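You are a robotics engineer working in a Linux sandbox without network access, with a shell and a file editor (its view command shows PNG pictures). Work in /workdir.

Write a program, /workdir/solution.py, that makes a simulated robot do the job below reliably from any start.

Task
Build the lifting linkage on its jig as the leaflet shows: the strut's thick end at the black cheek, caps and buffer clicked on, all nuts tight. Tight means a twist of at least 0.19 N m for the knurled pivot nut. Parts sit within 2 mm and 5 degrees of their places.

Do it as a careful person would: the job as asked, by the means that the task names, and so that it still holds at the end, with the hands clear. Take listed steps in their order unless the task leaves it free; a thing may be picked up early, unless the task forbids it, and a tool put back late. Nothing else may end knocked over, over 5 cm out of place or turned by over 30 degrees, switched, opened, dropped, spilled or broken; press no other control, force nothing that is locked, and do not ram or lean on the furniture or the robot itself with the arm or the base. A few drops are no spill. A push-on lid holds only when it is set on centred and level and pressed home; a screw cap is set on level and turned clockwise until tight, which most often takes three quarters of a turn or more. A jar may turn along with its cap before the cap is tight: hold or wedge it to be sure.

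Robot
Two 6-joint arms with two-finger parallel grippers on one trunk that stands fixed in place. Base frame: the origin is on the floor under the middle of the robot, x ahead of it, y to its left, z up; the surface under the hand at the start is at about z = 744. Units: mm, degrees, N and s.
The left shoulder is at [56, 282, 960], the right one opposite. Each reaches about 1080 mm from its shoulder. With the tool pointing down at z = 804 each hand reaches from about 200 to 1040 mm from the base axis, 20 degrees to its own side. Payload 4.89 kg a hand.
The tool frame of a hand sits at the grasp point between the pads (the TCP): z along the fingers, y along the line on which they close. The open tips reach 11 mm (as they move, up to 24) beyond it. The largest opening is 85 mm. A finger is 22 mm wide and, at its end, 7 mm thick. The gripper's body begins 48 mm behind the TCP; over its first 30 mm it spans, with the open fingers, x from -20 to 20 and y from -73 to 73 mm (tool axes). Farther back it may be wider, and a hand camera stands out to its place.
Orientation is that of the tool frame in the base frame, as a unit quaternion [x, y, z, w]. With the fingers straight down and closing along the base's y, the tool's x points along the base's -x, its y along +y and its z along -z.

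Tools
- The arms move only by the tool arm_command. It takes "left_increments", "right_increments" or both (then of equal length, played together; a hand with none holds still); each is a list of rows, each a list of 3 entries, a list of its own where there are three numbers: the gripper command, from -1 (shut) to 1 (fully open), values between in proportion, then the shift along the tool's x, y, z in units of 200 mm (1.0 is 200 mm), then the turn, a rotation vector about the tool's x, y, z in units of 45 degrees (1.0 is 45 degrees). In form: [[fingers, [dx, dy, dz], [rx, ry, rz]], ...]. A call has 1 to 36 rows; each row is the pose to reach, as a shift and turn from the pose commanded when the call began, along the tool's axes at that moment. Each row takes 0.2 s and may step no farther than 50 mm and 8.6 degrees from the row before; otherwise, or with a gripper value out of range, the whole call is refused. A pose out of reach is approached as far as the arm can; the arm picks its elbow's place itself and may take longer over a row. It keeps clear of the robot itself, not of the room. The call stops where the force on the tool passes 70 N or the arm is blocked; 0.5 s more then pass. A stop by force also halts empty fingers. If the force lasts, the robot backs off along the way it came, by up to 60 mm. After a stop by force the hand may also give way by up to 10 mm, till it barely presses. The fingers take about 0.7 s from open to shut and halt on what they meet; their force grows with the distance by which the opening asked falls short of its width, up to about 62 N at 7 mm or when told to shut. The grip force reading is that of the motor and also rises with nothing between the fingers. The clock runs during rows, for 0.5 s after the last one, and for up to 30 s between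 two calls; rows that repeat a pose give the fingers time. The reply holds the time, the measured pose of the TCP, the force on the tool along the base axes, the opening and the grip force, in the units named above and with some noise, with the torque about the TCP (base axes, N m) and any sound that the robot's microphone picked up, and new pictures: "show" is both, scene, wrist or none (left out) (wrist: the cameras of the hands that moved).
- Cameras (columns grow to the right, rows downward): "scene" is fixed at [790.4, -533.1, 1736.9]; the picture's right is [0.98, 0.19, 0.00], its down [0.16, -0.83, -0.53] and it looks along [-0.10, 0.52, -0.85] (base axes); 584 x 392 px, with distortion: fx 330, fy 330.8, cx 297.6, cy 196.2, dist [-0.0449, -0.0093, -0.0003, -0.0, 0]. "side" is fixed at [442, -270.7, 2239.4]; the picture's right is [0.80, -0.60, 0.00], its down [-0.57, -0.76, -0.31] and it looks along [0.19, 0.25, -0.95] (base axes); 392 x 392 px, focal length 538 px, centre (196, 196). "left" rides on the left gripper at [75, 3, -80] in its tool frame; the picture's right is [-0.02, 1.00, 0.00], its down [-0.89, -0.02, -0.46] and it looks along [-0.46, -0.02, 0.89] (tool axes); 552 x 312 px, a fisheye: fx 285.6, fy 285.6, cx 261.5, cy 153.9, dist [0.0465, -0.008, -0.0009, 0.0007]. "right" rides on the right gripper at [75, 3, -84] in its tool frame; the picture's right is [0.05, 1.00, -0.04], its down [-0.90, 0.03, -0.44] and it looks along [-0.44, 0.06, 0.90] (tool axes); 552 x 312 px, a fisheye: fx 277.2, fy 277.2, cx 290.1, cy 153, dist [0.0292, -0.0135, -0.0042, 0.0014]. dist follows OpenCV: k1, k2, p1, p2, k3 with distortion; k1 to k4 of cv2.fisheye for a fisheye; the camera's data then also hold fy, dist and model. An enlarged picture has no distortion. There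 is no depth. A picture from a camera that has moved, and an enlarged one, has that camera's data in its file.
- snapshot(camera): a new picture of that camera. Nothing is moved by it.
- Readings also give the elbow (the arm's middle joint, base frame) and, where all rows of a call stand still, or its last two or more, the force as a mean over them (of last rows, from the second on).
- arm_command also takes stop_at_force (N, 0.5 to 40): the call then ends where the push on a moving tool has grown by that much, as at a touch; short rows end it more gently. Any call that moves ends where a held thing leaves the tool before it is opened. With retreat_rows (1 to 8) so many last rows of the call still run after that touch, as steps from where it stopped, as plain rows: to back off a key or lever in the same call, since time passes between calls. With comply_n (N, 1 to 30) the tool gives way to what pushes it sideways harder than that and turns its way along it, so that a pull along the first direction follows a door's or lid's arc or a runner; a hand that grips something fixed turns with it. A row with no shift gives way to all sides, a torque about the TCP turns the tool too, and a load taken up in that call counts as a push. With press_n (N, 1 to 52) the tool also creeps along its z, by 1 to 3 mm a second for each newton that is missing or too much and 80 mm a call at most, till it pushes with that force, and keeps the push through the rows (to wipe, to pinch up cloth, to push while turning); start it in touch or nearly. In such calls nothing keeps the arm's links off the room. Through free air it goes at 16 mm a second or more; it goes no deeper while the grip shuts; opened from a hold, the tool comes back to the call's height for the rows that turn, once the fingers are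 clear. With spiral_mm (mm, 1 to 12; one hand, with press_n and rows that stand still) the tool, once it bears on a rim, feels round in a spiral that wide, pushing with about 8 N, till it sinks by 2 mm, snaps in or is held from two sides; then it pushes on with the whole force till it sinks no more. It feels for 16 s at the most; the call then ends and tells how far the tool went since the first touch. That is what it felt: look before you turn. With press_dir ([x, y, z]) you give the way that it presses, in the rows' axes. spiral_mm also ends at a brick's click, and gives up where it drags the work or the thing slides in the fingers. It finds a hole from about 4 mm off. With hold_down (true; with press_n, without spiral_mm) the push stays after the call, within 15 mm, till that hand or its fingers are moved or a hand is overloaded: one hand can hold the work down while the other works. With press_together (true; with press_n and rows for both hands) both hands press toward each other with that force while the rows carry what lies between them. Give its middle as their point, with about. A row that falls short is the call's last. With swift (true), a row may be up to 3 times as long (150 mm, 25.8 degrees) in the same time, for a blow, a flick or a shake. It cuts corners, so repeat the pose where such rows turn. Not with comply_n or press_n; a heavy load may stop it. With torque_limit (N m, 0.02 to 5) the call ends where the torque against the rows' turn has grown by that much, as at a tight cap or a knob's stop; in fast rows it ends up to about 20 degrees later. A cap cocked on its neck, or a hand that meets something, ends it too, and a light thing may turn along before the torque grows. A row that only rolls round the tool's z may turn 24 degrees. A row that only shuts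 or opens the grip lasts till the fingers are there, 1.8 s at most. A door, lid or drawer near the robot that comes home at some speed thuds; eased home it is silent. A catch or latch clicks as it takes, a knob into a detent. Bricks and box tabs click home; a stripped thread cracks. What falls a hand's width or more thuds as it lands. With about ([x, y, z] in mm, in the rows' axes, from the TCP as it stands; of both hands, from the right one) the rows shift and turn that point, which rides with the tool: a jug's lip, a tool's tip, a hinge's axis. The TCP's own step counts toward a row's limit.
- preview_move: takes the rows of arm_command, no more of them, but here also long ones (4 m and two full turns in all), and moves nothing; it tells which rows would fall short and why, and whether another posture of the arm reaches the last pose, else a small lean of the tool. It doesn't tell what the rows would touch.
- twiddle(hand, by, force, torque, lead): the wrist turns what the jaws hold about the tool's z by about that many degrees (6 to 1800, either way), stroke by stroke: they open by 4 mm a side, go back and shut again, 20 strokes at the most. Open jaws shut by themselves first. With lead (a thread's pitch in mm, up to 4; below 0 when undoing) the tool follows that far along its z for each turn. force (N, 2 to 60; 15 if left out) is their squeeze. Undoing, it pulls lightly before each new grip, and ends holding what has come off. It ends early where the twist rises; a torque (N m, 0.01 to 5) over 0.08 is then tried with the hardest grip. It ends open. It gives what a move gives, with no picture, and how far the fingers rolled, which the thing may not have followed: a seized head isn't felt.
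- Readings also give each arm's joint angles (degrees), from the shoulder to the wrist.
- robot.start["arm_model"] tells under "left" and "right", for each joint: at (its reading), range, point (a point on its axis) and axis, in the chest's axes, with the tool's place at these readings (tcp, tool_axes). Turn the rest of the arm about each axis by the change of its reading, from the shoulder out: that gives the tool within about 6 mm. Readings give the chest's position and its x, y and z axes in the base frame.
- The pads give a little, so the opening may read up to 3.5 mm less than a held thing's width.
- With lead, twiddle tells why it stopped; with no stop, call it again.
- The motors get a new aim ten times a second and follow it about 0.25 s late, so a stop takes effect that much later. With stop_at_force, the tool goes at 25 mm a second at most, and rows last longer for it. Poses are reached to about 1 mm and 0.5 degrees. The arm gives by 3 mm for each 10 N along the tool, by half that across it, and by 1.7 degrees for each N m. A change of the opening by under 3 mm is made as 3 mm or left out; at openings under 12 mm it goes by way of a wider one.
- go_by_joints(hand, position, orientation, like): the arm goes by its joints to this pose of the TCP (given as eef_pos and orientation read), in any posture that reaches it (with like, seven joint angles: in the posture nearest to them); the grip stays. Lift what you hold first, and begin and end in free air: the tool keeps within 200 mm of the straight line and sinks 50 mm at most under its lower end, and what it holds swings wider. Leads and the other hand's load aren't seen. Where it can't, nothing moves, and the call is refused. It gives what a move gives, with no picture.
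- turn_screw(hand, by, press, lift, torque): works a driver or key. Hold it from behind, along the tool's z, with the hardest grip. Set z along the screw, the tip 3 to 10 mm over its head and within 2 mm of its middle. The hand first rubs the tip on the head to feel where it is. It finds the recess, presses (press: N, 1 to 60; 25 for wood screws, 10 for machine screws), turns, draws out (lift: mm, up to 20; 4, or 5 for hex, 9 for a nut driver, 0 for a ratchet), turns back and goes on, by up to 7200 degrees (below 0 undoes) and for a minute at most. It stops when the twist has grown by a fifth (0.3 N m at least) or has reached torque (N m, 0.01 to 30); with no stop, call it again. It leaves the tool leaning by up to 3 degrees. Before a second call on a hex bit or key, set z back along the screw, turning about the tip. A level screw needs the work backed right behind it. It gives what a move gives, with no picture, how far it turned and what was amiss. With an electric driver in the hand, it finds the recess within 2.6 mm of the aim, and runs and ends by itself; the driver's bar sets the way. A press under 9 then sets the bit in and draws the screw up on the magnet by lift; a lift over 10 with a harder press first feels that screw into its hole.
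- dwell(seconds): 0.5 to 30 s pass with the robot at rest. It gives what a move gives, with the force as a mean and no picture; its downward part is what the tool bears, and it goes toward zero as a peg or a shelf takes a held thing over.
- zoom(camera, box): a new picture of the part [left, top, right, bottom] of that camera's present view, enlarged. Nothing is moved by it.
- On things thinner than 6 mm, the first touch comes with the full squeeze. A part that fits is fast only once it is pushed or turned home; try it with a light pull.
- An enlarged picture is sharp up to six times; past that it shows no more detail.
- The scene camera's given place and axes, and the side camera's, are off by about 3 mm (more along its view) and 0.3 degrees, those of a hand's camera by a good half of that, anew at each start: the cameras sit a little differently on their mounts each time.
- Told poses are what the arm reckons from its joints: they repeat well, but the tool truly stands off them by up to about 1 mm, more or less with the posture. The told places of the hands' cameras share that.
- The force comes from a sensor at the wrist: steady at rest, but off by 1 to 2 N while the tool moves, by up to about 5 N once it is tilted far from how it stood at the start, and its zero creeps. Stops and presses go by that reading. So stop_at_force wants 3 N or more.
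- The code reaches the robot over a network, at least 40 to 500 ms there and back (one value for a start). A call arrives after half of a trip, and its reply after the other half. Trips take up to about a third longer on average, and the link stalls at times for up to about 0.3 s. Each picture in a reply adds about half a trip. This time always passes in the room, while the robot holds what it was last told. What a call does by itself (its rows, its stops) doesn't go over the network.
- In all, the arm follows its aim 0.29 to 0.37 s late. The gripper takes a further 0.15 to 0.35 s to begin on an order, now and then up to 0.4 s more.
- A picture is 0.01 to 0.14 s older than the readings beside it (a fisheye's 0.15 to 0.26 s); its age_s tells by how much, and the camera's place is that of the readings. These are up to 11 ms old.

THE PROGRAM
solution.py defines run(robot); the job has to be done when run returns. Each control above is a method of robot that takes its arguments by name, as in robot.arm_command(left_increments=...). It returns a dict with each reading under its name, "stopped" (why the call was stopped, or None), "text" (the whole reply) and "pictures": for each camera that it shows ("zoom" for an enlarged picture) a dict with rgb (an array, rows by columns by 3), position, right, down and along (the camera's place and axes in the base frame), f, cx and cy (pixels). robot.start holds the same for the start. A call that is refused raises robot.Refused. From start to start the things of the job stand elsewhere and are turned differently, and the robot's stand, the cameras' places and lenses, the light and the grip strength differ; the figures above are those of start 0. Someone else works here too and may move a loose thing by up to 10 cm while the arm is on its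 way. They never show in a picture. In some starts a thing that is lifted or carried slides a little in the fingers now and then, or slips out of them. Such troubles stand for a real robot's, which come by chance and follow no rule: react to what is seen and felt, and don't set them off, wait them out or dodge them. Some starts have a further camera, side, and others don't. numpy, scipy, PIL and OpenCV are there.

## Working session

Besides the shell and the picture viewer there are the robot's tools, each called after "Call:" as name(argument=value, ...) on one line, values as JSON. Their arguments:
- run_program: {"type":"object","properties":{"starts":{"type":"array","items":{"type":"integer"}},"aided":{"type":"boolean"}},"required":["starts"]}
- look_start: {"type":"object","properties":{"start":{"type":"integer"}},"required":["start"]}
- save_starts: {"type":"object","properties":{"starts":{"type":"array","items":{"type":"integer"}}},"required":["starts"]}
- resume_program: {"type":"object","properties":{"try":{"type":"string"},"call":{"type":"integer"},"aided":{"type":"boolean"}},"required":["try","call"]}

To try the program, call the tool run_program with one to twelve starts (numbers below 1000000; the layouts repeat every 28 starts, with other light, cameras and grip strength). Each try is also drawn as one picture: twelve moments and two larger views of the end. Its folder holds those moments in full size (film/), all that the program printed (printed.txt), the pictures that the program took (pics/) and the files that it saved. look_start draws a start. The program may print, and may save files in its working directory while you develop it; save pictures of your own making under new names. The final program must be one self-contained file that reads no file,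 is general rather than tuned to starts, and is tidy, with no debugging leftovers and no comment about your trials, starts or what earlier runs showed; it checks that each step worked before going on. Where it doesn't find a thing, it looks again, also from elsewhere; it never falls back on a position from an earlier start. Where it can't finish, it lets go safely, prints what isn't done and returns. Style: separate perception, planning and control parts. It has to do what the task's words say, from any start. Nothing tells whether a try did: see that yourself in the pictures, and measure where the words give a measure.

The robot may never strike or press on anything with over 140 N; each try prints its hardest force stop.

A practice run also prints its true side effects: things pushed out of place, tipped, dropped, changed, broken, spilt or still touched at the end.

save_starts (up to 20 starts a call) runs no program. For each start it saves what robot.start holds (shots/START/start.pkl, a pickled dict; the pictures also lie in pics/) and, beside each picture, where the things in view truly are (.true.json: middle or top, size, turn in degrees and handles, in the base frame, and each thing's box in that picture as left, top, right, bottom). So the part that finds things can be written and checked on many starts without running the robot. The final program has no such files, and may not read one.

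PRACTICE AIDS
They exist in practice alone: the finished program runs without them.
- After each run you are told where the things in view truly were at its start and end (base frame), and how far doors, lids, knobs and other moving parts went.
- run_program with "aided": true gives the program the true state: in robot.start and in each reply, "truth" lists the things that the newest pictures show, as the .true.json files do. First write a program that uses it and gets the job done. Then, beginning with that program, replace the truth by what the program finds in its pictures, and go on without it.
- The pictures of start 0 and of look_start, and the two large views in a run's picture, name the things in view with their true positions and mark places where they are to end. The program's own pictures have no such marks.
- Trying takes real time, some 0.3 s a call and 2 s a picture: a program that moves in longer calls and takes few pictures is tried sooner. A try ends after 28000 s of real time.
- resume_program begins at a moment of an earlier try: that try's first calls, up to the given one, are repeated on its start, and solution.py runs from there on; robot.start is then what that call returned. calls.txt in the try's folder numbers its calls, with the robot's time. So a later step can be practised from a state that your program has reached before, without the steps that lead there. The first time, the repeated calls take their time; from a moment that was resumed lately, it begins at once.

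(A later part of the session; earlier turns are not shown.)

Call:
run_program(starts=[34,47,56,57,58,59,61])

```text
start 34: the program ran to its end; ended at 1323 s after 698 calls; force stops 0; side effects: none; picture: runs/036_start34/film.png
truly, at the start (base frame, mm): pinned column cheek middle [890.0, 132.0, 775.0], turned 87.0 degrees; outer column cheek middle [935.0, 239.0, 762.0], turned 16.0 degrees; flanged bush middle [631.0, -419.0, 760.0], turned -55.0 degrees; flanged bush middle [720.0, -365.0, 760.0], turned -142.0 degrees; pinned head cheek middle [803.0, -431.0, 775.0], turned 58.0 degrees; outer head cheek middle [746.0, -543.0, 762.0], turned -22.0 degrees; flanged bush middle [594.0, -121.0, 760.0], turned -61.0 degrees; flanged bush middle [695.0, -108.0, 760.0], turned 99.0 degrees; gas strut middle [583.0, -306.0, 767.0], turned -117.0 degrees; linkage bar middle [675.0, 54.0, 758.0], turned -107.0 degrees; linkage bar middle [743.0, 92.0, 758.0], turned -108.0 degrees; eye cap middle [795.0, 396.0, 752.0], turned 95.0 degrees; knurled pivot nut middle [670.0, -293.0, 753.0], turned -88.0 degrees; knurled pivot nut middle [747.0, 314.0, 753.0], turned -86.0 degrees; eye cap middle [630.0, -354.0, 752.0], turned -79.0 degrees; knurled pivot nut middle [544.0, -484.0, 753.0], turned -147.0 degrees
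truly, at the end (base frame, mm): pinned column cheek middle [877.0, 8.0, 785.0], turned -104.0 degrees; outer column cheek middle [877.0, 8.0, 794.0], turned 76.0 degrees; flanged bush middle [768.0, -253.0, 778.0], turned -39.0 degrees; flanged bush middle [849.0, -274.0, 778.0], turned 174.0 degrees; pinned head cheek middle [808.0, -263.0, 785.0], turned -104.0 degrees; outer head cheek middle [808.0, -263.0, 794.0], turned -104.0 degrees; flanged bush middle [836.0, 19.0, 778.0], turned -105.0 degrees; flanged bush middle [918.0, -2.0, 778.0], turned 116.0 degrees; gas strut middle [843.0, -127.0, 776.0], turned -100.0 degrees; linkage bar middle [884.0, -138.0, 779.0], turned -104.0 degrees; linkage bar middle [802.0, -117.0, 779.0], turned -104.0 degrees; eye cap middle [823.0, -248.0, 785.0], turned 66.0 degrees; knurled pivot nut middle [836.0, 19.0, 804.0], turned -94.0 degrees; knurled pivot nut middle [917.0, -2.0, 804.0], turned -119.0 degrees; eye cap middle [863.0, -7.0, 785.0], turned -2.0 degrees; knurled pivot nut middle [768.0, -253.0, 804.0], turned -152.0 degrees

start 47: the program ran to its end; ended at 1166 s after 634 calls; force stops 0; side effects: none; picture: runs/036_start47/film.png
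truly, at the start (base frame, mm): pinned column cheek middle [718.0, -371.0, 769.0], turned 96.0 degrees; outer column cheek middle [806.0, 280.0, 758.0], turned -42.0 degrees; flanged bush middle [610.0, -192.0, 754.0], turned 111.0 degrees; flanged bush middle [543.0, -407.0, 754.0], turned 165.0 degrees; pinned head cheek middle [819.0, 167.0, 769.0], turned 92.0 degrees; outer head cheek middle [780.0, -485.0, 758.0], turned 53.0 degrees; flanged bush middle [663.0, -569.0, 754.0], turned 71.0 degrees; flanged bush middle [543.0, -353.0, 754.0], turned -118.0 degrees; gas strut middle [483.0, -262.0, 761.0], turned -95.0 degrees; linkage bar middle [529.0, 144.0, 752.0], turned -99.0 degrees; linkage bar middle [611.0, 80.0, 752.0], turned -89.0 degrees; eye cap middle [574.0, 329.0, 746.0], turned -112.0 degrees; knurled pivot nut middle [516.0, 331.0, 747.0], turned 161.0 degrees; knurled pivot nut middle [543.0, -202.0, 747.0], turned 82.0 degrees; eye cap middle [469.0, -470.0, 746.0], turned -68.0 degrees; knurled pivot nut middle [642.0, -306.0, 747.0], turned -29.0 degrees
truly, at the end (base frame, mm): pinned column cheek middle [742.0, 62.0, 779.0], turned -94.0 degrees; outer column cheek middle [742.0, 63.0, 788.0], turned -94.0 degrees; flanged bush middle [783.0, 60.0, 772.0], turned 108.0 degrees; flanged bush middle [767.0, -220.0, 772.0], turned 147.0 degrees; pinned head cheek middle [726.0, -217.0, 779.0], turned -93.0 degrees; outer head cheek middle [726.0, -217.0, 788.0], turned 86.0 degrees; flanged bush middle [683.0, -215.0, 772.0], turned 68.0 degrees; flanged bush middle [699.0, 65.0, 772.0], turned -106.0 degrees; gas strut middle [734.0, -77.0, 770.0], turned -89.0 degrees; linkage bar middle [692.0, -75.0, 773.0], turned -93.0 degrees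; linkage bar middle [776.0, -80.0, 773.0], turned 87.0 degrees; eye cap middle [731.0, 45.0, 779.0], turned 139.0 degrees; knurled pivot nut middle [784.0, 60.0, 798.0], turned 153.0 degrees; knurled pivot nut middle [700.0, 65.0, 798.0], turned 73.0 degrees; eye cap middle [737.0, -200.0, 779.0], turned -84.0 degrees; knurled pivot nut middle [768.0, -220.0, 798.0], turned -84.0 degrees

start 56: the program ran to its end; ended at 1577 s after 640 calls; force stops 0; side effects: none; picture: runs/036_start56/film.png
truly, at the start (base frame, mm): pinned column cheek middle [965.0, -79.0, 773.0], turned -68.0 degrees; outer column cheek middle [770.0, 573.0, 761.0], turned -110.0 degrees; flanged bush middle [800.0, -298.0, 757.0], turned -162.0 degrees; flanged bush middle [509.0, 207.0, 757.0], turned 39.0 degrees; pinned head cheek middle [765.0, 397.0, 773.0], turned -106.0 degrees; outer head cheek middle [867.0, -256.0, 761.0], turned -124.0 degrees; flanged bush middle [812.0, -110.0, 757.0], turned 148.0 degrees; flanged bush middle [638.0, -281.0, 757.0], turned 179.0 degrees; gas strut middle [633.0, -73.0, 764.0], turned -75.0 degrees; linkage bar middle [548.0, 291.0, 755.0], turned -70.0 degrees; linkage bar middle [647.0, 260.0, 755.0], turned -73.0 degrees; eye cap middle [541.0, 578.0, 749.0], turned 20.0 degrees; knurled pivot nut middle [690.0, 500.0, 750.0], turned 56.0 degrees; knurled pivot nut middle [684.0, -72.0, 750.0], turned 57.0 degrees; eye cap middle [830.0, -170.0, 749.0], turned -177.0 degrees; knurled pivot nut middle [700.0, -332.0, 750.0], turned 117.0 degrees
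truly, at the end (base frame, mm): pinned column cheek middle [774.0, 278.0, 783.0], turned -79.0 degrees; outer column cheek middle [774.0, 279.0, 792.0], turned -79.0 degrees; flanged bush middle [869.0, 11.0, 775.0], turned -167.0 degrees; flanged bush middle [816.0, 286.0, 775.0], turned 20.0 degrees; pinned head cheek middle [828.0, 4.0, 783.0], turned -79.0 degrees; outer head cheek middle [828.0, 4.0, 792.0], turned -79.0 degrees; flanged bush middle [733.0, 271.0, 775.0], turned 174.0 degrees; flanged bush middle [787.0, -4.0, 775.0], turned 175.0 degrees; gas strut middle [801.0, 141.0, 773.0], turned -74.0 degrees; linkage bar middle [760.0, 133.0, 776.0], turned -79.0 degrees; linkage bar middle [843.0, 149.0, 776.0], turned -79.0 degrees; eye cap middle [768.0, 259.0, 783.0], turned -44.0 degrees; knurled pivot nut middle [815.0, 286.0, 802.0], turned 41.0 degrees; knurled pivot nut middle [733.0, 271.0, 802.0], turned 48.0 degrees; eye cap middle [835.0, 23.0, 783.0], turned -151.0 degrees; knurled pivot nut middle [870.0, 11.0, 802.0], turned 134.0 degrees

start 57: the program ran to its end; ended at 2556 s after 1122 calls; force stops 1, the hardest at 115 N; side effects: none; picture: runs/036_start57/film.png
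truly, at the start (base frame, mm): pinned column cheek middle [714.0, 351.0, 763.0], turned -91.0 degrees; outer column cheek middle [856.0, -232.0, 750.0], turned 149.0 degrees; flanged bush middle [515.0, 6.0, 747.0], turned 33.0 degrees; flanged bush middle [613.0, 14.0, 747.0], turned 164.0 degrees; pinned head cheek middle [824.0, -162.0, 763.0], turned -66.0 degrees; outer head cheek middle [649.0, 448.0, 750.0], turned 82.0 degrees; flanged bush middle [491.0, -134.0, 747.0], turned 153.0 degrees; flanged bush middle [722.0, -341.0, 747.0], turned -104.0 degrees; gas strut middle [584.0, -171.0, 755.0], turned -74.0 degrees; linkage bar middle [430.0, 262.0, 746.0], turned -80.0 degrees; linkage bar middle [530.0, 223.0, 746.0], turned -87.0 degrees; eye cap middle [619.0, -123.0, 739.0], turned -89.0 degrees; knurled pivot nut middle [435.0, 486.0, 741.0], turned -74.0 degrees; knurled pivot nut middle [499.0, 507.0, 741.0], turned -75.0 degrees; eye cap middle [694.0, -252.0, 739.0], turned 117.0 degrees; knurled pivot nut middle [560.0, -391.0, 741.0], turned 135.0 degrees
truly, at the end (base frame, mm): pinned column cheek middle [678.0, 237.0, 773.0], turned -81.0 degrees; outer column cheek middle [856.0, -232.0, 750.0], turned 149.0 degrees; flanged bush middle [720.0, 243.0, 766.0], turned 28.0 degrees; flanged bush middle [637.0, 230.0, 765.0], turned 144.0 degrees; pinned head cheek middle [724.0, -40.0, 773.0], turned -81.0 degrees; outer head cheek middle [649.0, 448.0, 750.0], turned 82.0 degrees; flanged bush middle [766.0, -33.0, 765.0], turned 147.0 degrees; flanged bush middle [683.0, -47.0, 765.0], turned -109.0 degrees; gas strut middle [701.0, 99.0, 764.0], turned -76.0 degrees; linkage bar middle [743.0, 105.0, 767.0], turned -80.0 degrees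; linkage bar middle [565.0, 184.0, 751.0], turned -83.0 degrees; eye cap middle [671.0, 217.0, 773.0], turned -169.0 degrees; knurled pivot nut middle [435.0, 486.0, 741.0], turned -74.0 degrees; knurled pivot nut middle [499.0, 507.0, 741.0], turned -75.0 degrees; eye cap middle [731.0, -20.0, 773.0], turned 81.0 degrees; knurled pivot nut middle [560.0, -391.0, 741.0], turned 135.0 degrees
Stopped: no linkage bar is found within reach. Not done: linkage bar on the front bushes, outer column cheek on its pins, outer head cheek on its pins, knurled pivot nut on the rear column pin, knurled pivot nut on the front column pin, knurled pivot nut on the rear head pin, knurled pivot nut on the front head pin.

start 58: the program ran to its end; ended at 1369 s after 723 calls; force stops 0; side effects: none; picture: runs/036_start58/film.png
truly, at the start (base frame, mm): pinned column cheek middle [700.0, 305.0, 772.0], turned -76.0 degrees; outer column cheek middle [715.0, -375.0, 759.0], turned 48.0 degrees; flanged bush middle [467.0, 59.0, 756.0], turned 70.0 degrees; flanged bush middle [538.0, -384.0, 756.0], turned -7.0 degrees; pinned head cheek middle [777.0, -263.0, 772.0], turned -114.0 degrees; outer head cheek middle [781.0, 429.0, 759.0], turned -25.0 degrees; flanged bush middle [621.0, -483.0, 756.0], turned 147.0 degrees; flanged bush middle [617.0, -343.0, 756.0], turned 34.0 degrees; gas strut middle [494.0, -136.0, 764.0], turned -91.0 degrees; linkage bar middle [534.0, 204.0, 755.0], turned -95.0 degrees; linkage bar middle [584.0, 147.0, 755.0], turned -93.0 degrees; eye cap middle [583.0, 393.0, 748.0], turned 114.0 degrees; knurled pivot nut middle [541.0, -275.0, 750.0], turned 109.0 degrees; knurled pivot nut middle [669.0, 461.0, 750.0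], turned -25.0 degrees; eye cap middle [592.0, -233.0, 748.0], turned -110.0 degrees; knurled pivot nut middle [498.0, -465.0, 750.0], turned 133.0 degrees
truly, at the end (base frame, mm): pinned column cheek middle [728.0, 157.0, 782.0], turned -93.0 degrees; outer column cheek middle [728.0, 157.0, 791.0], turned 87.0 degrees; flanged bush middle [769.0, 155.0, 774.0], turned 67.0 degrees; flanged bush middle [756.0, -125.0, 774.0], turned -25.0 degrees; pinned head cheek middle [714.0, -123.0, 782.0], turned -93.0 degrees; outer head cheek middle [714.0, -122.0, 791.0], turned -93.0 degrees; flanged bush middle [672.0, -121.0, 774.0], turned 144.0 degrees; flanged bush middle [686.0, 160.0, 774.0], turned 32.0 degrees; gas strut middle [721.0, 17.0, 773.0], turned -88.0 degrees; linkage bar middle [679.0, 20.0, 776.0], turned -93.0 degrees; linkage bar middle [763.0, 15.0, 776.0], turned -93.0 degrees; eye cap middle [717.0, 140.0, 782.0], turned 21.0 degrees; knurled pivot nut middle [686.0, 159.0, 801.0], turned 101.0 degrees; knurled pivot nut middle [770.0, 155.0, 801.0], turned -36.0 degrees; eye cap middle [725.0, -105.0, 782.0], turned -143.0 degrees; knurled pivot nut middle [672.0, -120.0, 801.0], turned 113.0 degrees

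start 59: the program ran to its end; ended at 1305 s after 666 calls; force stops 0; side effects: none; picture: runs/036_start59/film.png
truly, at the start (base frame, mm): pinned column cheek middle [861.0, 177.0, 766.0], turned 56.0 degrees; outer column cheek middle [796.0, -467.0, 755.0], turned -53.0 degrees; flanged bush middle [684.0, -73.0, 751.0], turned -74.0 degrees; flanged bush middle [546.0, -123.0, 751.0], turned -1.0 degrees; pinned head cheek middle [760.0, -324.0, 766.0], turned -101.0 degrees; outer head cheek middle [889.0, 293.0, 755.0], turned 45.0 degrees; flanged bush middle [680.0, -140.0, 751.0], turned -92.0 degrees; flanged bush middle [667.0, -230.0, 751.0], turned 160.0 degrees; gas strut middle [581.0, -215.0, 758.0], turned -102.0 degrees; linkage bar middle [639.0, 165.0, 749.0], turned -96.0 degrees; linkage bar middle [722.0, 120.0, 749.0], turned -111.0 degrees; eye cap middle [671.0, -445.0, 743.0], turned 75.0 degrees; knurled pivot nut middle [616.0, -409.0, 744.0], turned 58.0 degrees; knurled pivot nut middle [927.0, 376.0, 744.0], turned 50.0 degrees; eye cap middle [676.0, 425.0, 743.0], turned 51.0 degrees; knurled pivot nut middle [646.0, -172.0, 744.0], turned -97.0 degrees
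truly, at the end (base frame, mm): pinned column cheek middle [847.0, 63.0, 776.0], turned -101.0 degrees; outer column cheek middle [847.0, 63.0, 786.0], turned -101.0 degrees; flanged bush middle [888.0, 55.0, 769.0], turned -70.0 degrees; flanged bush middle [754.0, -205.0, 769.0], turned 3.0 degrees; pinned head cheek middle [795.0, -212.0, 776.0], turned -101.0 degrees; outer head cheek middle [795.0, -212.0, 786.0], turned 80.0 degrees; flanged bush middle [805.0, 71.0, 769.0], turned -133.0 degrees; flanged bush middle [836.0, -221.0, 769.0], turned 110.0 degrees; gas strut middle [820.0, -75.0, 767.0], turned -96.0 degrees; linkage bar middle [780.0, -67.0, 770.0], turned -101.0 degrees; linkage bar middle [863.0, -83.0, 770.0], turned -101.0 degrees; eye cap middle [808.0, -197.0, 776.0], turned 64.0 degrees; knurled pivot nut middle [836.0, -220.0, 796.0], turned 56.0 degrees; knurled pivot nut middle [805.0, 71.0, 796.0], turned 50.0 degrees; eye cap middle [833.0, 47.0, 776.0], turned -35.0 degrees; knurled pivot nut middle [888.0, 55.0, 796.0], turned -112.0 degrees

start 61: the program ran to its end; ended at 1459 s after 721 calls; force stops 1, the hardest at 77 N; side effects: none; picture: runs/036_start61/film.png
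truly, at the start (base frame, mm): pinned column cheek middle [793.0, 235.0, 771.0], turned 105.0 degrees; outer column cheek middle [793.0, 383.0, 759.0], turned -31.0 degrees; flanged bush middle [610.0, -35.0, 755.0], turned -100.0 degrees; flanged bush middle [624.0, -104.0, 755.0], turned -74.0 degrees; pinned head cheek middle [816.0, -289.0, 771.0], turned -76.0 degrees; outer head cheek middle [673.0, -422.0, 759.0], turned -51.0 degrees; flanged bush middle [691.0, -259.0, 755.0], turned -102.0 degrees; flanged bush middle [559.0, -441.0, 755.0], turned -95.0 degrees; gas strut middle [517.0, -265.0, 752.0], turned -83.0 degrees; linkage bar middle [555.0, 118.0, 754.0], turned -105.0 degrees; linkage bar middle [644.0, 183.0, 754.0], turned -110.0 degrees; eye cap middle [604.0, -236.0, 747.0], turned -163.0 degrees; knurled pivot nut middle [640.0, -322.0, 749.0], turned -115.0 degrees; knurled pivot nut middle [618.0, 335.0, 749.0], turned -26.0 degrees; eye cap middle [537.0, 310.0, 747.0], turned 88.0 degrees; knurled pivot nut middle [575.0, -550.0, 749.0], turned -85.0 degrees
truly, at the end (base frame, mm): pinned column cheek middle [775.0, 101.0, 781.0], turned -94.0 degrees; outer column cheek middle [775.0, 101.0, 790.0], turned -93.0 degrees; flanged bush middle [817.0, 98.0, 773.0], turned -88.0 degrees; flanged bush middle [733.0, 104.0, 773.0], turned -93.0 degrees; pinned head cheek middle [759.0, -179.0, 781.0], turned -94.0 degrees; outer head cheek middle [759.0, -179.0, 790.0], turned -94.0 degrees; flanged bush middle [801.0, -182.0, 773.0], turned 164.0 degrees; flanged bush middle [717.0, -176.0, 773.0], turned -98.0 degrees; gas strut middle [767.0, -39.0, 772.0], turned -88.0 degrees; linkage bar middle [725.0, -36.0, 775.0], turned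 -93.0 degrees; linkage bar middle [809.0, -42.0, 775.0], turned -93.0 degrees; eye cap middle [770.0, -161.0, 781.0], turned 148.0 degrees; knurled pivot nut middle [733.0, 103.0, 800.0], turned -132.0 degrees; knurled pivot nut middle [817.0, 98.0, 800.0], turned -33.0 degrees; eye cap middle [764.0, 83.0, 781.0], turned 24.0 degrees; knurled pivot nut middle [717.0, -176.0, 800.0], turned -145.0 degrees
```

```bash
cd /workdir && python3 tools/sum.py 036 | cut -c1-260 | head -60; awk '/^SEAT 11 /,/^END/' runs/036_start57/log.txt | cut -c1-250 | head -110
```

```text
036_start34 0:cost22; 4:stop(eye,16); 5:cost24; 6:cost14; 16:moved; 16:IF218 0.63 n231 t0 z-0.0; END real 2841 cpu 81 mem 494
036_start47 1:cost13; 4:moved; 4:IF56 0.78 n292 t0 z-0.1; END real 2359 cpu 77 mem 514
036_start56 0:cost19; 5:moved; 5:IF71 0.86 n351 t0 z0.2; END real 2690 cpu 83 mem 504
036_start57 -1:IF0 0.45 n188 t152 z57.6 False; -1:IF1 0.82 n562 t0 z-0.3; 10:SLIP; 10:IF142 0.44 n972 t2 z-0.9; 10:IF143 0.31 n1035 t4 z-1.5; 10:IF144 0.30 n1086 t21 z15.5; 10:IF145 0.36 n587 t3 z-5.5 False; 10:IF146 0.30 n720 t2 z-10.7 False; 10:IF147 0.38 n1
036_start58 0:SLIP; 0:IF8 0.73 n1295 t9 z9.6; 10:pushed [1.96 0.39] False; 11:pushed [2.76 0.29] False; 13:SLIP; 13:IF182 0.89 n558 t0 z-0.7; 17:SLIP; 17:IF243 0.61 n231 t1 z-0.4; END real 2139 cpu 92 mem 513
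036_start59 0:cost12; 3:slid F46 0.85>0.75 [-1.69 -0.27 2.21] [ 0.04 -1.14 -0. ]; 8:SLIP; 8:IF110 0.86 n562 t0 z0.0; 10:pushed [ 1.32 -0.41] False; 11:slid F153 0.86>0.71 [ 0. 0.28 -0. ] [0.01 0.12 0.06]; 11:pushed [1.72 0.09] False; END real 2201 cpu 74 mem 5
036_start61 2:stop(gas,32); 2:stop(gas,28); 17:moved; 17:IF297 0.59 n231 t0 z-0.2; END real 2381 cpu 128 mem 514
SEAT 11 linkage bar on the front bushes call 420 cpu 118 {'snapshot': 3, 'arm_command': 605, 'zoom': 183} t= 825.6
TROUBLE Trouble ('there is no way to its seat',)
  #421 arm r rows 19  t 830.4 r3 p [418.2, -558.0, 1090.1] F [0.4, 0.2, -0.1] M [-0.04, 0.08, 0.03] o 0.0 58.7 stops so far: 1, the hardest at 115 N
  #422 arm l rows 6  t 832.4 r1 p [586.3, 548.6, 1116.1] F [-2.4, -0.1, -0.2] M [0.02, -0.35, -0.02] o 85.3 0.0 stops so far: 1, the hardest at 115 N
  #424 arm l rows 8  t 835.1 r1 p [585.5, 328.3, 1116.3] F [-2.6, 0.2, -0.6] M [-0.02, -0.36, -0.01] o 85.3 0.1 stops so far: 1, the hardest at 115 N
  #426 arm l rows 8  t 837.9 r1 p [584.6, 107.5, 1116.9] F [-2.6, 0.0, -0.3] M [0.0, -0.36, 0.0] o 85.3 0.2 stops so far: 1, the hardest at 115 N
  #428 arm l rows 7  t 840.4 r1 p [773.6, 108.3, 1124.7] F [-1.4, 0.3, 0.0] M [-0.05, -0.23, -0.01] o 85.3 0.1 stops so far: 1, the hardest at 115 N
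  #430 arm l rows 8  t 843.1 r2 p [773.1, 328.5, 1125.3] F [-1.5, 0.3, -0.2] M [-0.05, -0.24, -0.02] o 85.3 0.0 stops so far: 1, the hardest at 115 N
  #432 arm l rows 8  t 845.9 r1 p [772.6, 547.7, 1125.0] F [-1.7, 0.3, 0.1] M [-0.05, -0.27, 0.0] o 85.3 0.1 stops so far: 1, the hardest at 115 N
  #434 arm l rows 11  t 849.3 r2 p [420.2, 559.6, 1089.4] F [-1.0, 0.4, 0.3] M [-0.06, -0.15, -0.01] o 85.3 0.0 stops so far: 1, the hardest at 115 N
  #435 arm r rows 7  t 851.5 r1 p [587.6, -554.3, 1121.7] F [0.5, 0.8, 0.3] M [-0.09, 0.06, 0.07] o 85.3 0.1 stops so far: 1, the hardest at 115 N
  #437 arm r rows 8  t 854.2 r1 p [586.7, -334.5, 1120.3] F [0.7, 0.5, 0.3] M [-0.05, 0.09, 0.06] o 84.8 0.1 stops so far: 1, the hardest at 115 N
  #439 arm r rows 8  t 857.0 r1 p [586.0, -114.2, 1121.0] F [1.1, 0.6, 0.3] M [-0.06, 0.13, 0.05] o 84.8 0.0 stops so far: 1, the hardest at 115 N
  #441 arm r rows 7  t 859.6 r1 p [773.7, -113.5, 1129.0] F [0.4, 0.4, 0.0] M [-0.02, 0.07, 0.04] o 84.8 0.1 stops so far: 1, the hardest at 115 N
  #443 arm r rows 8  t 862.3 r1 p [772.8, -335.0, 1130.7] F [0.4, 0.1, 0.2] M [-0.03, 0.05, 0.03] o 84.8 0.1 stops so far: 1, the hardest at 115 N
  #445 arm r rows 8  t 865.0 r1 p [774.1, -554.1, 1130.6] F [0.3, 0.1, 0.2] M [-0.02, 0.04, 0.03] o 84.8 0.1 stops so far: 1, the hardest at 115 N
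   SUSPECTS 446 [[574.0, 185.0, 744.0], [896.0, 182.0, 743.0], [872.0, 251.0, 743.0], [571.0, 209.0, 745.0]]
  #447 arm r rows 25  t 887.2 r11 p [515.7, 275.1, 1000.0] F [0.4, -0.1, 0.0] M [0.02, 0.08, 0.04] o 84.8 0.0 stops so far: 1, the hardest at 115 N
  #449 arm r rows 11  t 890.5 r2 p [463.2, 193.6, 999.4] F [0.4, 0.1, -0.2] M [-0.03, 0.08, 0.04] o 84.8 0.1 stops so far: 1, the hardest at 115 N
  #451 arm r rows 15  t 894.7 r2 p [540.3, 84.1, 998.8] F [0.0, 0.2, 0.1] M [-0.03, 0.0, 0.03] o 84.8 0.1 stops so far: 1, the hardest at 115 N
   F160 identify [448, 450, 452]
   INSPECT linkage bar [560. 185. 744.] sup 0.43 n 1086 tilt 17 z 1.9 True True True
  #453 arm r rows 19  t 903.0 r4 p [419.4, -560.6, 1091.1] F [0.2, 0.0, 0.0] M [0.01, 0.06, 0.01] o 85.3 0.0 stops so far: 1, the hardest at 115 N
  #454 arm l rows 17  t 907.3 r2 p [854.9, 241.5, 1010.0] F [-1.4, 0.6, 0.4] M [-0.1, -0.22, -0.02] o 85.3 0.1 stops so far: 1, the hardest at 115 N
  #456 arm l rows 11  t 910.6 r2 p [824.1, 181.4, 1011.7] F [-1.3, 0.7, 0.4] M [-0.11, -0.21, -0.01] o 85.3 0.2 stops so far: 1, the hardest at 115 N
  #458 arm l rows 11  t 914.0 r2 p [853.2, 123.6, 1011.7] F [-1.5, 0.9, 0.2] M [-0.15, -0.23, -0.02] o 85.3 0.0 stops so far: 1, the hardest at 115 N
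   F161 identify [455, 457, 459]
   INSPECT linkage bar [884. 177. 738.] sup 0.37 n 1086 tilt 25 z -10.8 True False True
  #460 arm l rows 23  t 923.1 r4 p [848.1, 380.5, 985.5] F [-1.6, -0.5, 0.7] M [0.08, -0.24, 0.05] o 85.3 0.1 stops so far: 1, the hardest at 115 N
  #462 arm l rows 16  t 927.5 r2 p [799.7, 250.8, 1012.0] F [-1.2, 1.1, 0.0] M [-0.16, -0.19, -0.01] o 85.3 0.0 stops so far: 1, the hardest at 115 N
  #464 arm l rows 15  t 931.7 r2 p [858.2, 180.7, 1011.3] F [-1.6, 0.7, 0.3] M [-0.12, -0.25, -0.01] o 85.3 0.0 stops so far: 1, the hardest at 115 N
   F162 identify [461, 463, 465]
   INSPECT linkage bar [884. 258. 737.] sup 0.36 n 1086 tilt 35 z -11.5 True False True
  #466 arm l rows 25  t 941.1 r5 p [551.6, 277.4, 1011.2] F [-0.9, 0.4, 0.1] M [-0.06, -0.16, -0.01] o 85.3 0.0 stops so far: 1, the hardest at 115 N
  #468 arm l rows 15  t 945.2 r2 p [493.9, 208.1, 1012.6] F [-1.2, 0.5, -0.1] M [-0.09, -0.18, -0.01] o 85.3 0.0 stops so far: 1, the hardest at 115 N
  #470 arm l rows 15  t 949.4 r2 p [551.7, 138.2, 1011.5] F [-1.3, 0.4, 0.2] M [-0.07, -0.21, -0.01] o 85.3 0.1 stops so far: 1, the hardest at 115 N
   F163 identify [467, 469, 471]
   INSPECT linkage bar [574. 203. 732.] sup 0.31 n 1086 tilt 30 z -20.8 True False True
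TROUBLE Trouble ('no linkage bar is found within reach',)
  #472 arm l rows 15  t 957.8 r4 p [585.1, 548.8, 1089.6] F [-2.8, 0.0, -0.5] M [0.0, -0.39, -0.02] o 85.3 0.0 stops so far: 1, the hardest at 115 N
  #474 arm l rows 8  t 960.5 r1 p [585.7, 327.0, 1085.8] F [-2.8, 0.1, -0.2] M [-0.02, -0.4, -0.01] o 85.3 0.0 stops so far: 1, the hardest at 115 N
  #476 arm l rows 8  t 963.4 r1 p [586.5, 108.1, 1085.9] F [-2.3, 0.3, -0.4] M [-0.05, -0.33, 0.0] o 85.3 0.0 stops so far: 1, the hardest at 115 N
  #478 arm l rows 7  t 965.9 r1 p [773.5, 108.6, 1096.2] F [-1.9, 0.2, -0.4] M [-0.04, -0.3, -0.01] o 85.3 0.1 stops so far: 1, the hardest at 115 N
  #480 arm l rows 8  t 968.7 r1 p [772.5, 327.9, 1094.9] F [-1.9, 0.2, 0.1] M [-0.05, -0.29, -0.01] o 85.3 0.1 stops so far: 1, the hardest at 115 N
  #482 arm l rows 8  t 971.4 r6 p [773.9, 547.9, 1095.4] F [-1.8, 0.2, -0.2] M [-0.03, -0.3, -0.01] o 85.3 0.1 stops so far: 1, the hardest at 115 N
  #484 arm l rows 11  t 974.7 r2 p [419.9, 560.5, 1090.9] F [-0.6, 0.6, 0.3] M [-0.1, -0.12, -0.02] o 85.3 0.0 stops so far: 1, the hardest at 115 N
  #485 arm r rows 6  t 976.7 r1 p [587.6, -554.1, 1089.5] F [0.7, 0.5, 0.4] M [-0.05, 0.07, 0.06] o 84.8 0.0 stops so far: 1, the hardest at 115 N
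  #487 arm r rows 8  t 979.5 r1 p [586.1, -334.5, 1091.7] F [0.9, 0.5, 0.4] M [-0.05, 0.11, 0.06] o 84.8 0.0 stops so far: 1, the hardest at 115 N
  #489 arm r rows 8  t 982.2 r1 p [585.9, -114.1, 1090.8] F [1.0, 0.4, -0.1] M [-0.04, 0.13, 0.06] o 84.8 0.2 stops so far: 1, the hardest at 115 N
  #491 arm r rows 7  t 984.7 r1 p [773.0, -114.2, 1100.0] F [0.0, 0.3, -0.1] M [-0.04, -0.01, 0.02] o 85.3 0.1 stops so far: 1, the hardest at 115 N
  #493 arm r rows 8  t 987.4 r1 p [773.0, -334.3, 1100.5] F [0.2, 0.2, 0.3] M [-0.03, 0.03, 0.03] o 84.8 0.0 stops so far: 1, the hardest at 115 N
  #495 arm r rows 8  t 990.1 r1 p [772.9, -554.5, 1100.0] F [0.4, 0.4, 0.2] M [-0.04, 0.08, 0.03] o 85.3 0.1 stops so far: 1, the hardest at 115 N
   SUSPECTS 496 [[574.0, 185.0, 744.0], [896.0, 182.0, 744.0], [872.0, 251.0, 742.0], [571.0, 206.0, 744.0]]
  #497 arm r rows 25  t 1012.3 r10 p [512.9, 274.5, 1001.4] F [0.1, -0.1, 0.2] M [0.02, 0.03, 0.03] o 84.8 0.1 stops so far: 1, the hardest at 115 N
  #499 arm r rows 11  t 1015.7 r2 p [463.6, 193.6, 999.6] F [0.3, 0.1, -0.3] M [0.0, 0.08, 0.02] o 84.8 0.0 stops so far: 1, the hardest at 115 N
  #501 arm r rows 15  t 1019.9 r2 p [540.6, 83.5, 999.4] F [-0.2, -0.3, -0.3] M [0.04, -0.02, 0.02] o 84.8 0.0 stops so far: 1, the hardest at 115 N
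   F164 identify [498, 500, 502]
   INSPECT linkage bar [560. 185. 744.] sup 0.44 n 1086 tilt 16 z 2.2 True True True
  #503 arm r rows 19  t 1028.3 r4 p [421.0, -560.8, 1089.5] F [0.2, 0.3, -0.1] M [-0.04, 0.05, 0.03] o 84.8 0.0 stops so far: 1, the hardest at 115 N
  #504 arm l rows 17  t 1032.5 r2 p [853.7, 240.6, 1011.4] F [-1.8, 0.6, 0.2] M [-0.09, -0.26, 0.0] o 85.3 0.0 stops so far: 1, the hardest at 115 N
  #506 arm l rows 11  t 1035.9 r2 p [823.4, 182.0, 1011.9] F [-1.2, 0.5, 0.4] M [-0.09, -0.19, -0.01] o 85.3 0.1 stops so far: 1, the hardest at 115 N
  #508 arm l rows 11  t 1039.2 r2 p [854.0, 123.5, 1012.0] F [-1.5, 0.6, 0.2] M [-0.09, -0.22, -0.02] o 85.3 0.0 stops so far: 1, the hardest at 115 N
   F165 identify [505, 507, 509]
   INSPECT linkage bar [892. 180. 741.] sup 0.37 n 1086 tilt 5 z 3.0 True True True
  #510 arm l rows 23  t 1048.4 r5 p [848.6, 381.4, 983.9] F [-1.8, -1.4, 1.2] M [0.22, -0.25, 0.08] o 85.3 0.1 stops so far: 1, the hardest at 115 N
  #512 arm l rows 16  t 1052.8 r2 p [801.8, 250.6, 1010.5] F [-1.5, 0.2, 0.3] M [-0.05, -0.23, -0.01] o 85.3 0.1 stops so far: 1, the hardest at 115 N
  #514 arm l rows 15  t 1056.9 r2 p [859.2, 181.4, 1011.1] F [-1.5, 0.5, 0.3] M [-0.09, -0.23, -0.01] o 85.3 0.0 stops so far: 1, the hardest at 115 N
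   F166 identify [511, 513, 515]
   INSPECT linkage bar [883. 256. 740.] sup 0.36 n 1086 tilt 23 z -2.4 True True True
  #516 arm l rows 25  t 1066.4 r5 p [552.3, 275.1, 1012.3] F [-1.1, 0.1, 0.2] M [-0.02, -0.18, -0.01] o 85.3 0.1 stops so far: 1, the hardest at 115 N
  #518 arm l rows 15  t 1070.5 r2 p [494.1, 206.1, 1012.1] F [-1.5, 0.5, 0.1] M [-0.08, -0.22, -0.02] o 85.3 0.0 stops so far: 1, the hardest at 115 N
  #520 arm l rows 15  t 1074.7 r2 p [551.5, 135.4, 1011.9] F [-1.9, 0.5, 0.3] M [-0.1, -0.29, -0.01] o 85.3 0.1 stops so far: 1, the hardest at 115 N
   F167 identify [517, 519, 521]
   INSPECT linkage bar [577. 195. 738.] sup 0.33 n 1086 tilt 34 z -7.8 True False True
TROUBLE Trouble ('no linkage bar is found within reach',)
  #522 arm l rows 15  t 1082.6 r4 p [584.3, 548.3, 1057.3] F [-2.6, -0.6, -0.6] M [0.08, -0.36, -0.05] o 85.3 0.0 stops so far: 1, the hardest at 115 N
  #524 arm l rows 8  t 1085.3 r1 p [586.5, 328.1, 1056.7] F [-2.9, -0.6, -0.4] M [0.07, -0.38, -0.04] o 85.3 0.0 stops so far: 1, the hardest at 115 N
  #526 arm l rows 8  t 1088.1 r1 p [585.0, 107.8, 1057.3] F [-2.7, -0.5, -0.1] M [0.05, -0.38, -0.05] o 85.3 0.1 stops so far: 1, the hardest at 115 N
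  #528 arm l rows 7  t 1090.6 r1 p [773.0, 108.3, 1065.4] F [-1.9, -0.1, 0.2] M [0.0, -0.29, -0.02] o 85.3 0.0 stops so far: 1, the hardest at 115 N
  #530 arm l rows 8  t 1093.3 r1 p [773.2, 328.9, 1066.2] F [-2.1, 0.0, -0.4] M [-0.01, -0.32, -0.03] o 85.3 0.1 stops so far: 1, the hardest at 115 N
  #532 arm l rows 8  t 1096.0 r2 p [773.2, 547.6, 1065.1] F [-1.7, -0.5, 0.0] M [0.07, -0.27, -0.02] o 85.3 0.1 stops so far: 1, the hardest at 115 N
  #534 arm l rows 11  t 1099.4 r2 p [420.7, 561.6, 1089.6] F [-0.9, 0.0, 0.2] M [0.0, -0.15, -0.02] o 85.3 0.1 stops so far: 1, the hardest at 115 N
  #535 arm r rows 7  t 1101.7 r1 p [588.1, -554.2, 1060.8] F [0.6, 0.5, 0.2] M [-0.05, 0.09, 0.05] o 84.8 0.0 stops so far: 1, the hardest at 115 N
  #537 arm r rows 8  t 1104.5 r1 p [585.6, -334.5, 1061.0] F [0.9, 0.4, 0.2] M [-0.05, 0.1, 0.06] o 84.8 0.2 stops so far: 1, the hardest at 115 N
  #539 arm r rows 8  t 1107.2 r1 p [586.5, -114.2, 1060.3] F [1.0, 0.2, 0.0] M [-0.02, 0.13, 0.04] o 84.8 0.0 stops so far: 1, the hardest at 115 N
  #541 arm r rows 7  t 1109.7 r1 p [772.9, -114.5, 1070.3] F [0.3, 0.0, 0.1] M [-0.02, 0.03, 0.03] o 84.8 0.0 stops so far: 1, the hardest at 115 N
  #543 arm r rows 8  t 1112.5 r2 p [773.6, -334.5, 1069.8] F [0.5, 0.5, -0.1] M [-0.07, 0.08, 0.05] o 84.8 0.0 stops so far: 1, the hardest at 115 N
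  #545 arm r rows 8  t 1115.2 r1 p [772.9, -554.3, 1070.6] F [0.9, 0.4, 0.0] M [-0.06, 0.12, 0.06] o 84.8 0.1 stops so far: 1, the hardest at 115 N
   SUSPECTS 546 [[574.0, 186.0, 745.0], [577.0, 166.0, 744.0], [893.0, 181.0, 741.0], [870.0, 249.0, 744.0]]
  #547 arm r rows 25  t 1135.5 r10 p [515.0, 275.0, 1001.0] F [0.1, -0.6, -0.1] M [0.09, 0.02, 0.02] o 84.8 0.0 stops so far: 1, the hardest at 115 N
  #549 arm r rows 11  t 1138.8 r2 p [463.0, 194.7, 1000.6] F [0.5, 0.0, -0.1] M [0.0, 0.08, 0.01] o 84.8 0.1 stops so far: 1, the hardest at 115 N
  #551 arm r rows 15  t 1143.0 r2 p [540.6, 83.8, 999.7] F [0.1, 0.3, 0.1] M [-0.06, 0.04, 0.02] o 84.8 0.1 stops so far: 1, the hardest at 115 N
   F168 identify [548, 550, 552]
   INSPECT linkage bar [560. 185. 744.] sup 0.44 n 1086 tilt 15 z 2.5 True True True
  #553 arm r rows 24  t 1152.1 r4 p [559.1, 268.6, 998.1] F [0.4, -0.6, 0.3] M [0.08, 0.05, 0.01] o 84.8 0.1 stops so far: 1, the hardest at 115 N
  #555 arm r rows 14  t 1156.1 r2 p [465.4, 174.1, 999.0] F [0.2, 0.0, -0.1] M [0.0, 0.04, 0.03] o 84.8 0.0 stops so far: 1, the hardest at 115 N
  #557 arm r rows 15  t 1160.2 r2 p [542.8, 63.5, 999.3] F [-0.1, -0.3, -0.1] M [0.05, 0.0, 0.01] o 84.8 0.0 stops so far: 1, the hardest at 115 N
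   F169 identify [554, 556, 558]
   INSPECT linkage bar [562. 171. 747.] sup 0.32 n 1086 tilt 14 z 7.3 True True True
  #559 arm r rows 18  t 1168.3 r3 p [418.9, -559.1, 1092.4] F [0.7, 0.2, -0.1] M [-0.06, 0.1, 0.0] o 84.8 0.1 stops so far: 1, the hardest at 115 N
  #560 arm l rows 17  t 1172.6 r2 p [849.7, 237.8, 1008.9] F [-1.5, 0.2, 0.0] M [-0.05, -0.24, -0.01] o 85.3 0.1 stops so far: 1, the hardest at 115 N
  #562 arm l rows 11  t 1176.0 r2 p [822.2, 181.9, 1009.6] F [-1.4, 0.6, 0.0] M [-0.08, -0.22, -0.01] o 85.3 0.0 stops so far: 1, the hardest at 115 N
  #564 arm l rows 11  t 1179.3 r1 p [852.2, 124.0, 1010.4] F [-1.8, 0.3, 0.2] M [-0.06, -0.27, -0.01] o 85.3 0.1 stops so far: 1, the hardest at 115 N
   F170 identify [561, 563, 565]
   INSPECT linkage bar [880. 181. 739.] sup 0.39 n 1086 tilt 30 z -14.9 True False True
  #566 arm l rows 21  t 1188.0 r4 p [857.6, 318.4, 1012.4] F [-1.4, -0.3, -0.1] M [0.04, -0.23, -0.01] o 85.3 0.1 stops so far: 1, the hardest at 115 N
  #568 arm l rows 14  t 1192.1 r2 p [799.8, 249.3, 1012.3] F [-1.3, 0.3, -0.1] M [-0.05, -0.2, -0.01] o 85.3 0.0 stops so far: 1, the hardest at 115 N
  #570 arm l rows 15  t 1196.3 r2 p [857.6, 178.9, 1012.8] F [-1.6, 0.2, -0.1] M [-0.04, -0.24, -0.02] o 85.3 0.0 stops so far: 1, the hardest at 115 N
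   F171 identify [567, 569, 571]
   INSPECT linkage bar [885. 256. 742.] sup 0.38 n 1086 tilt 41 z -5.7 True False True
```

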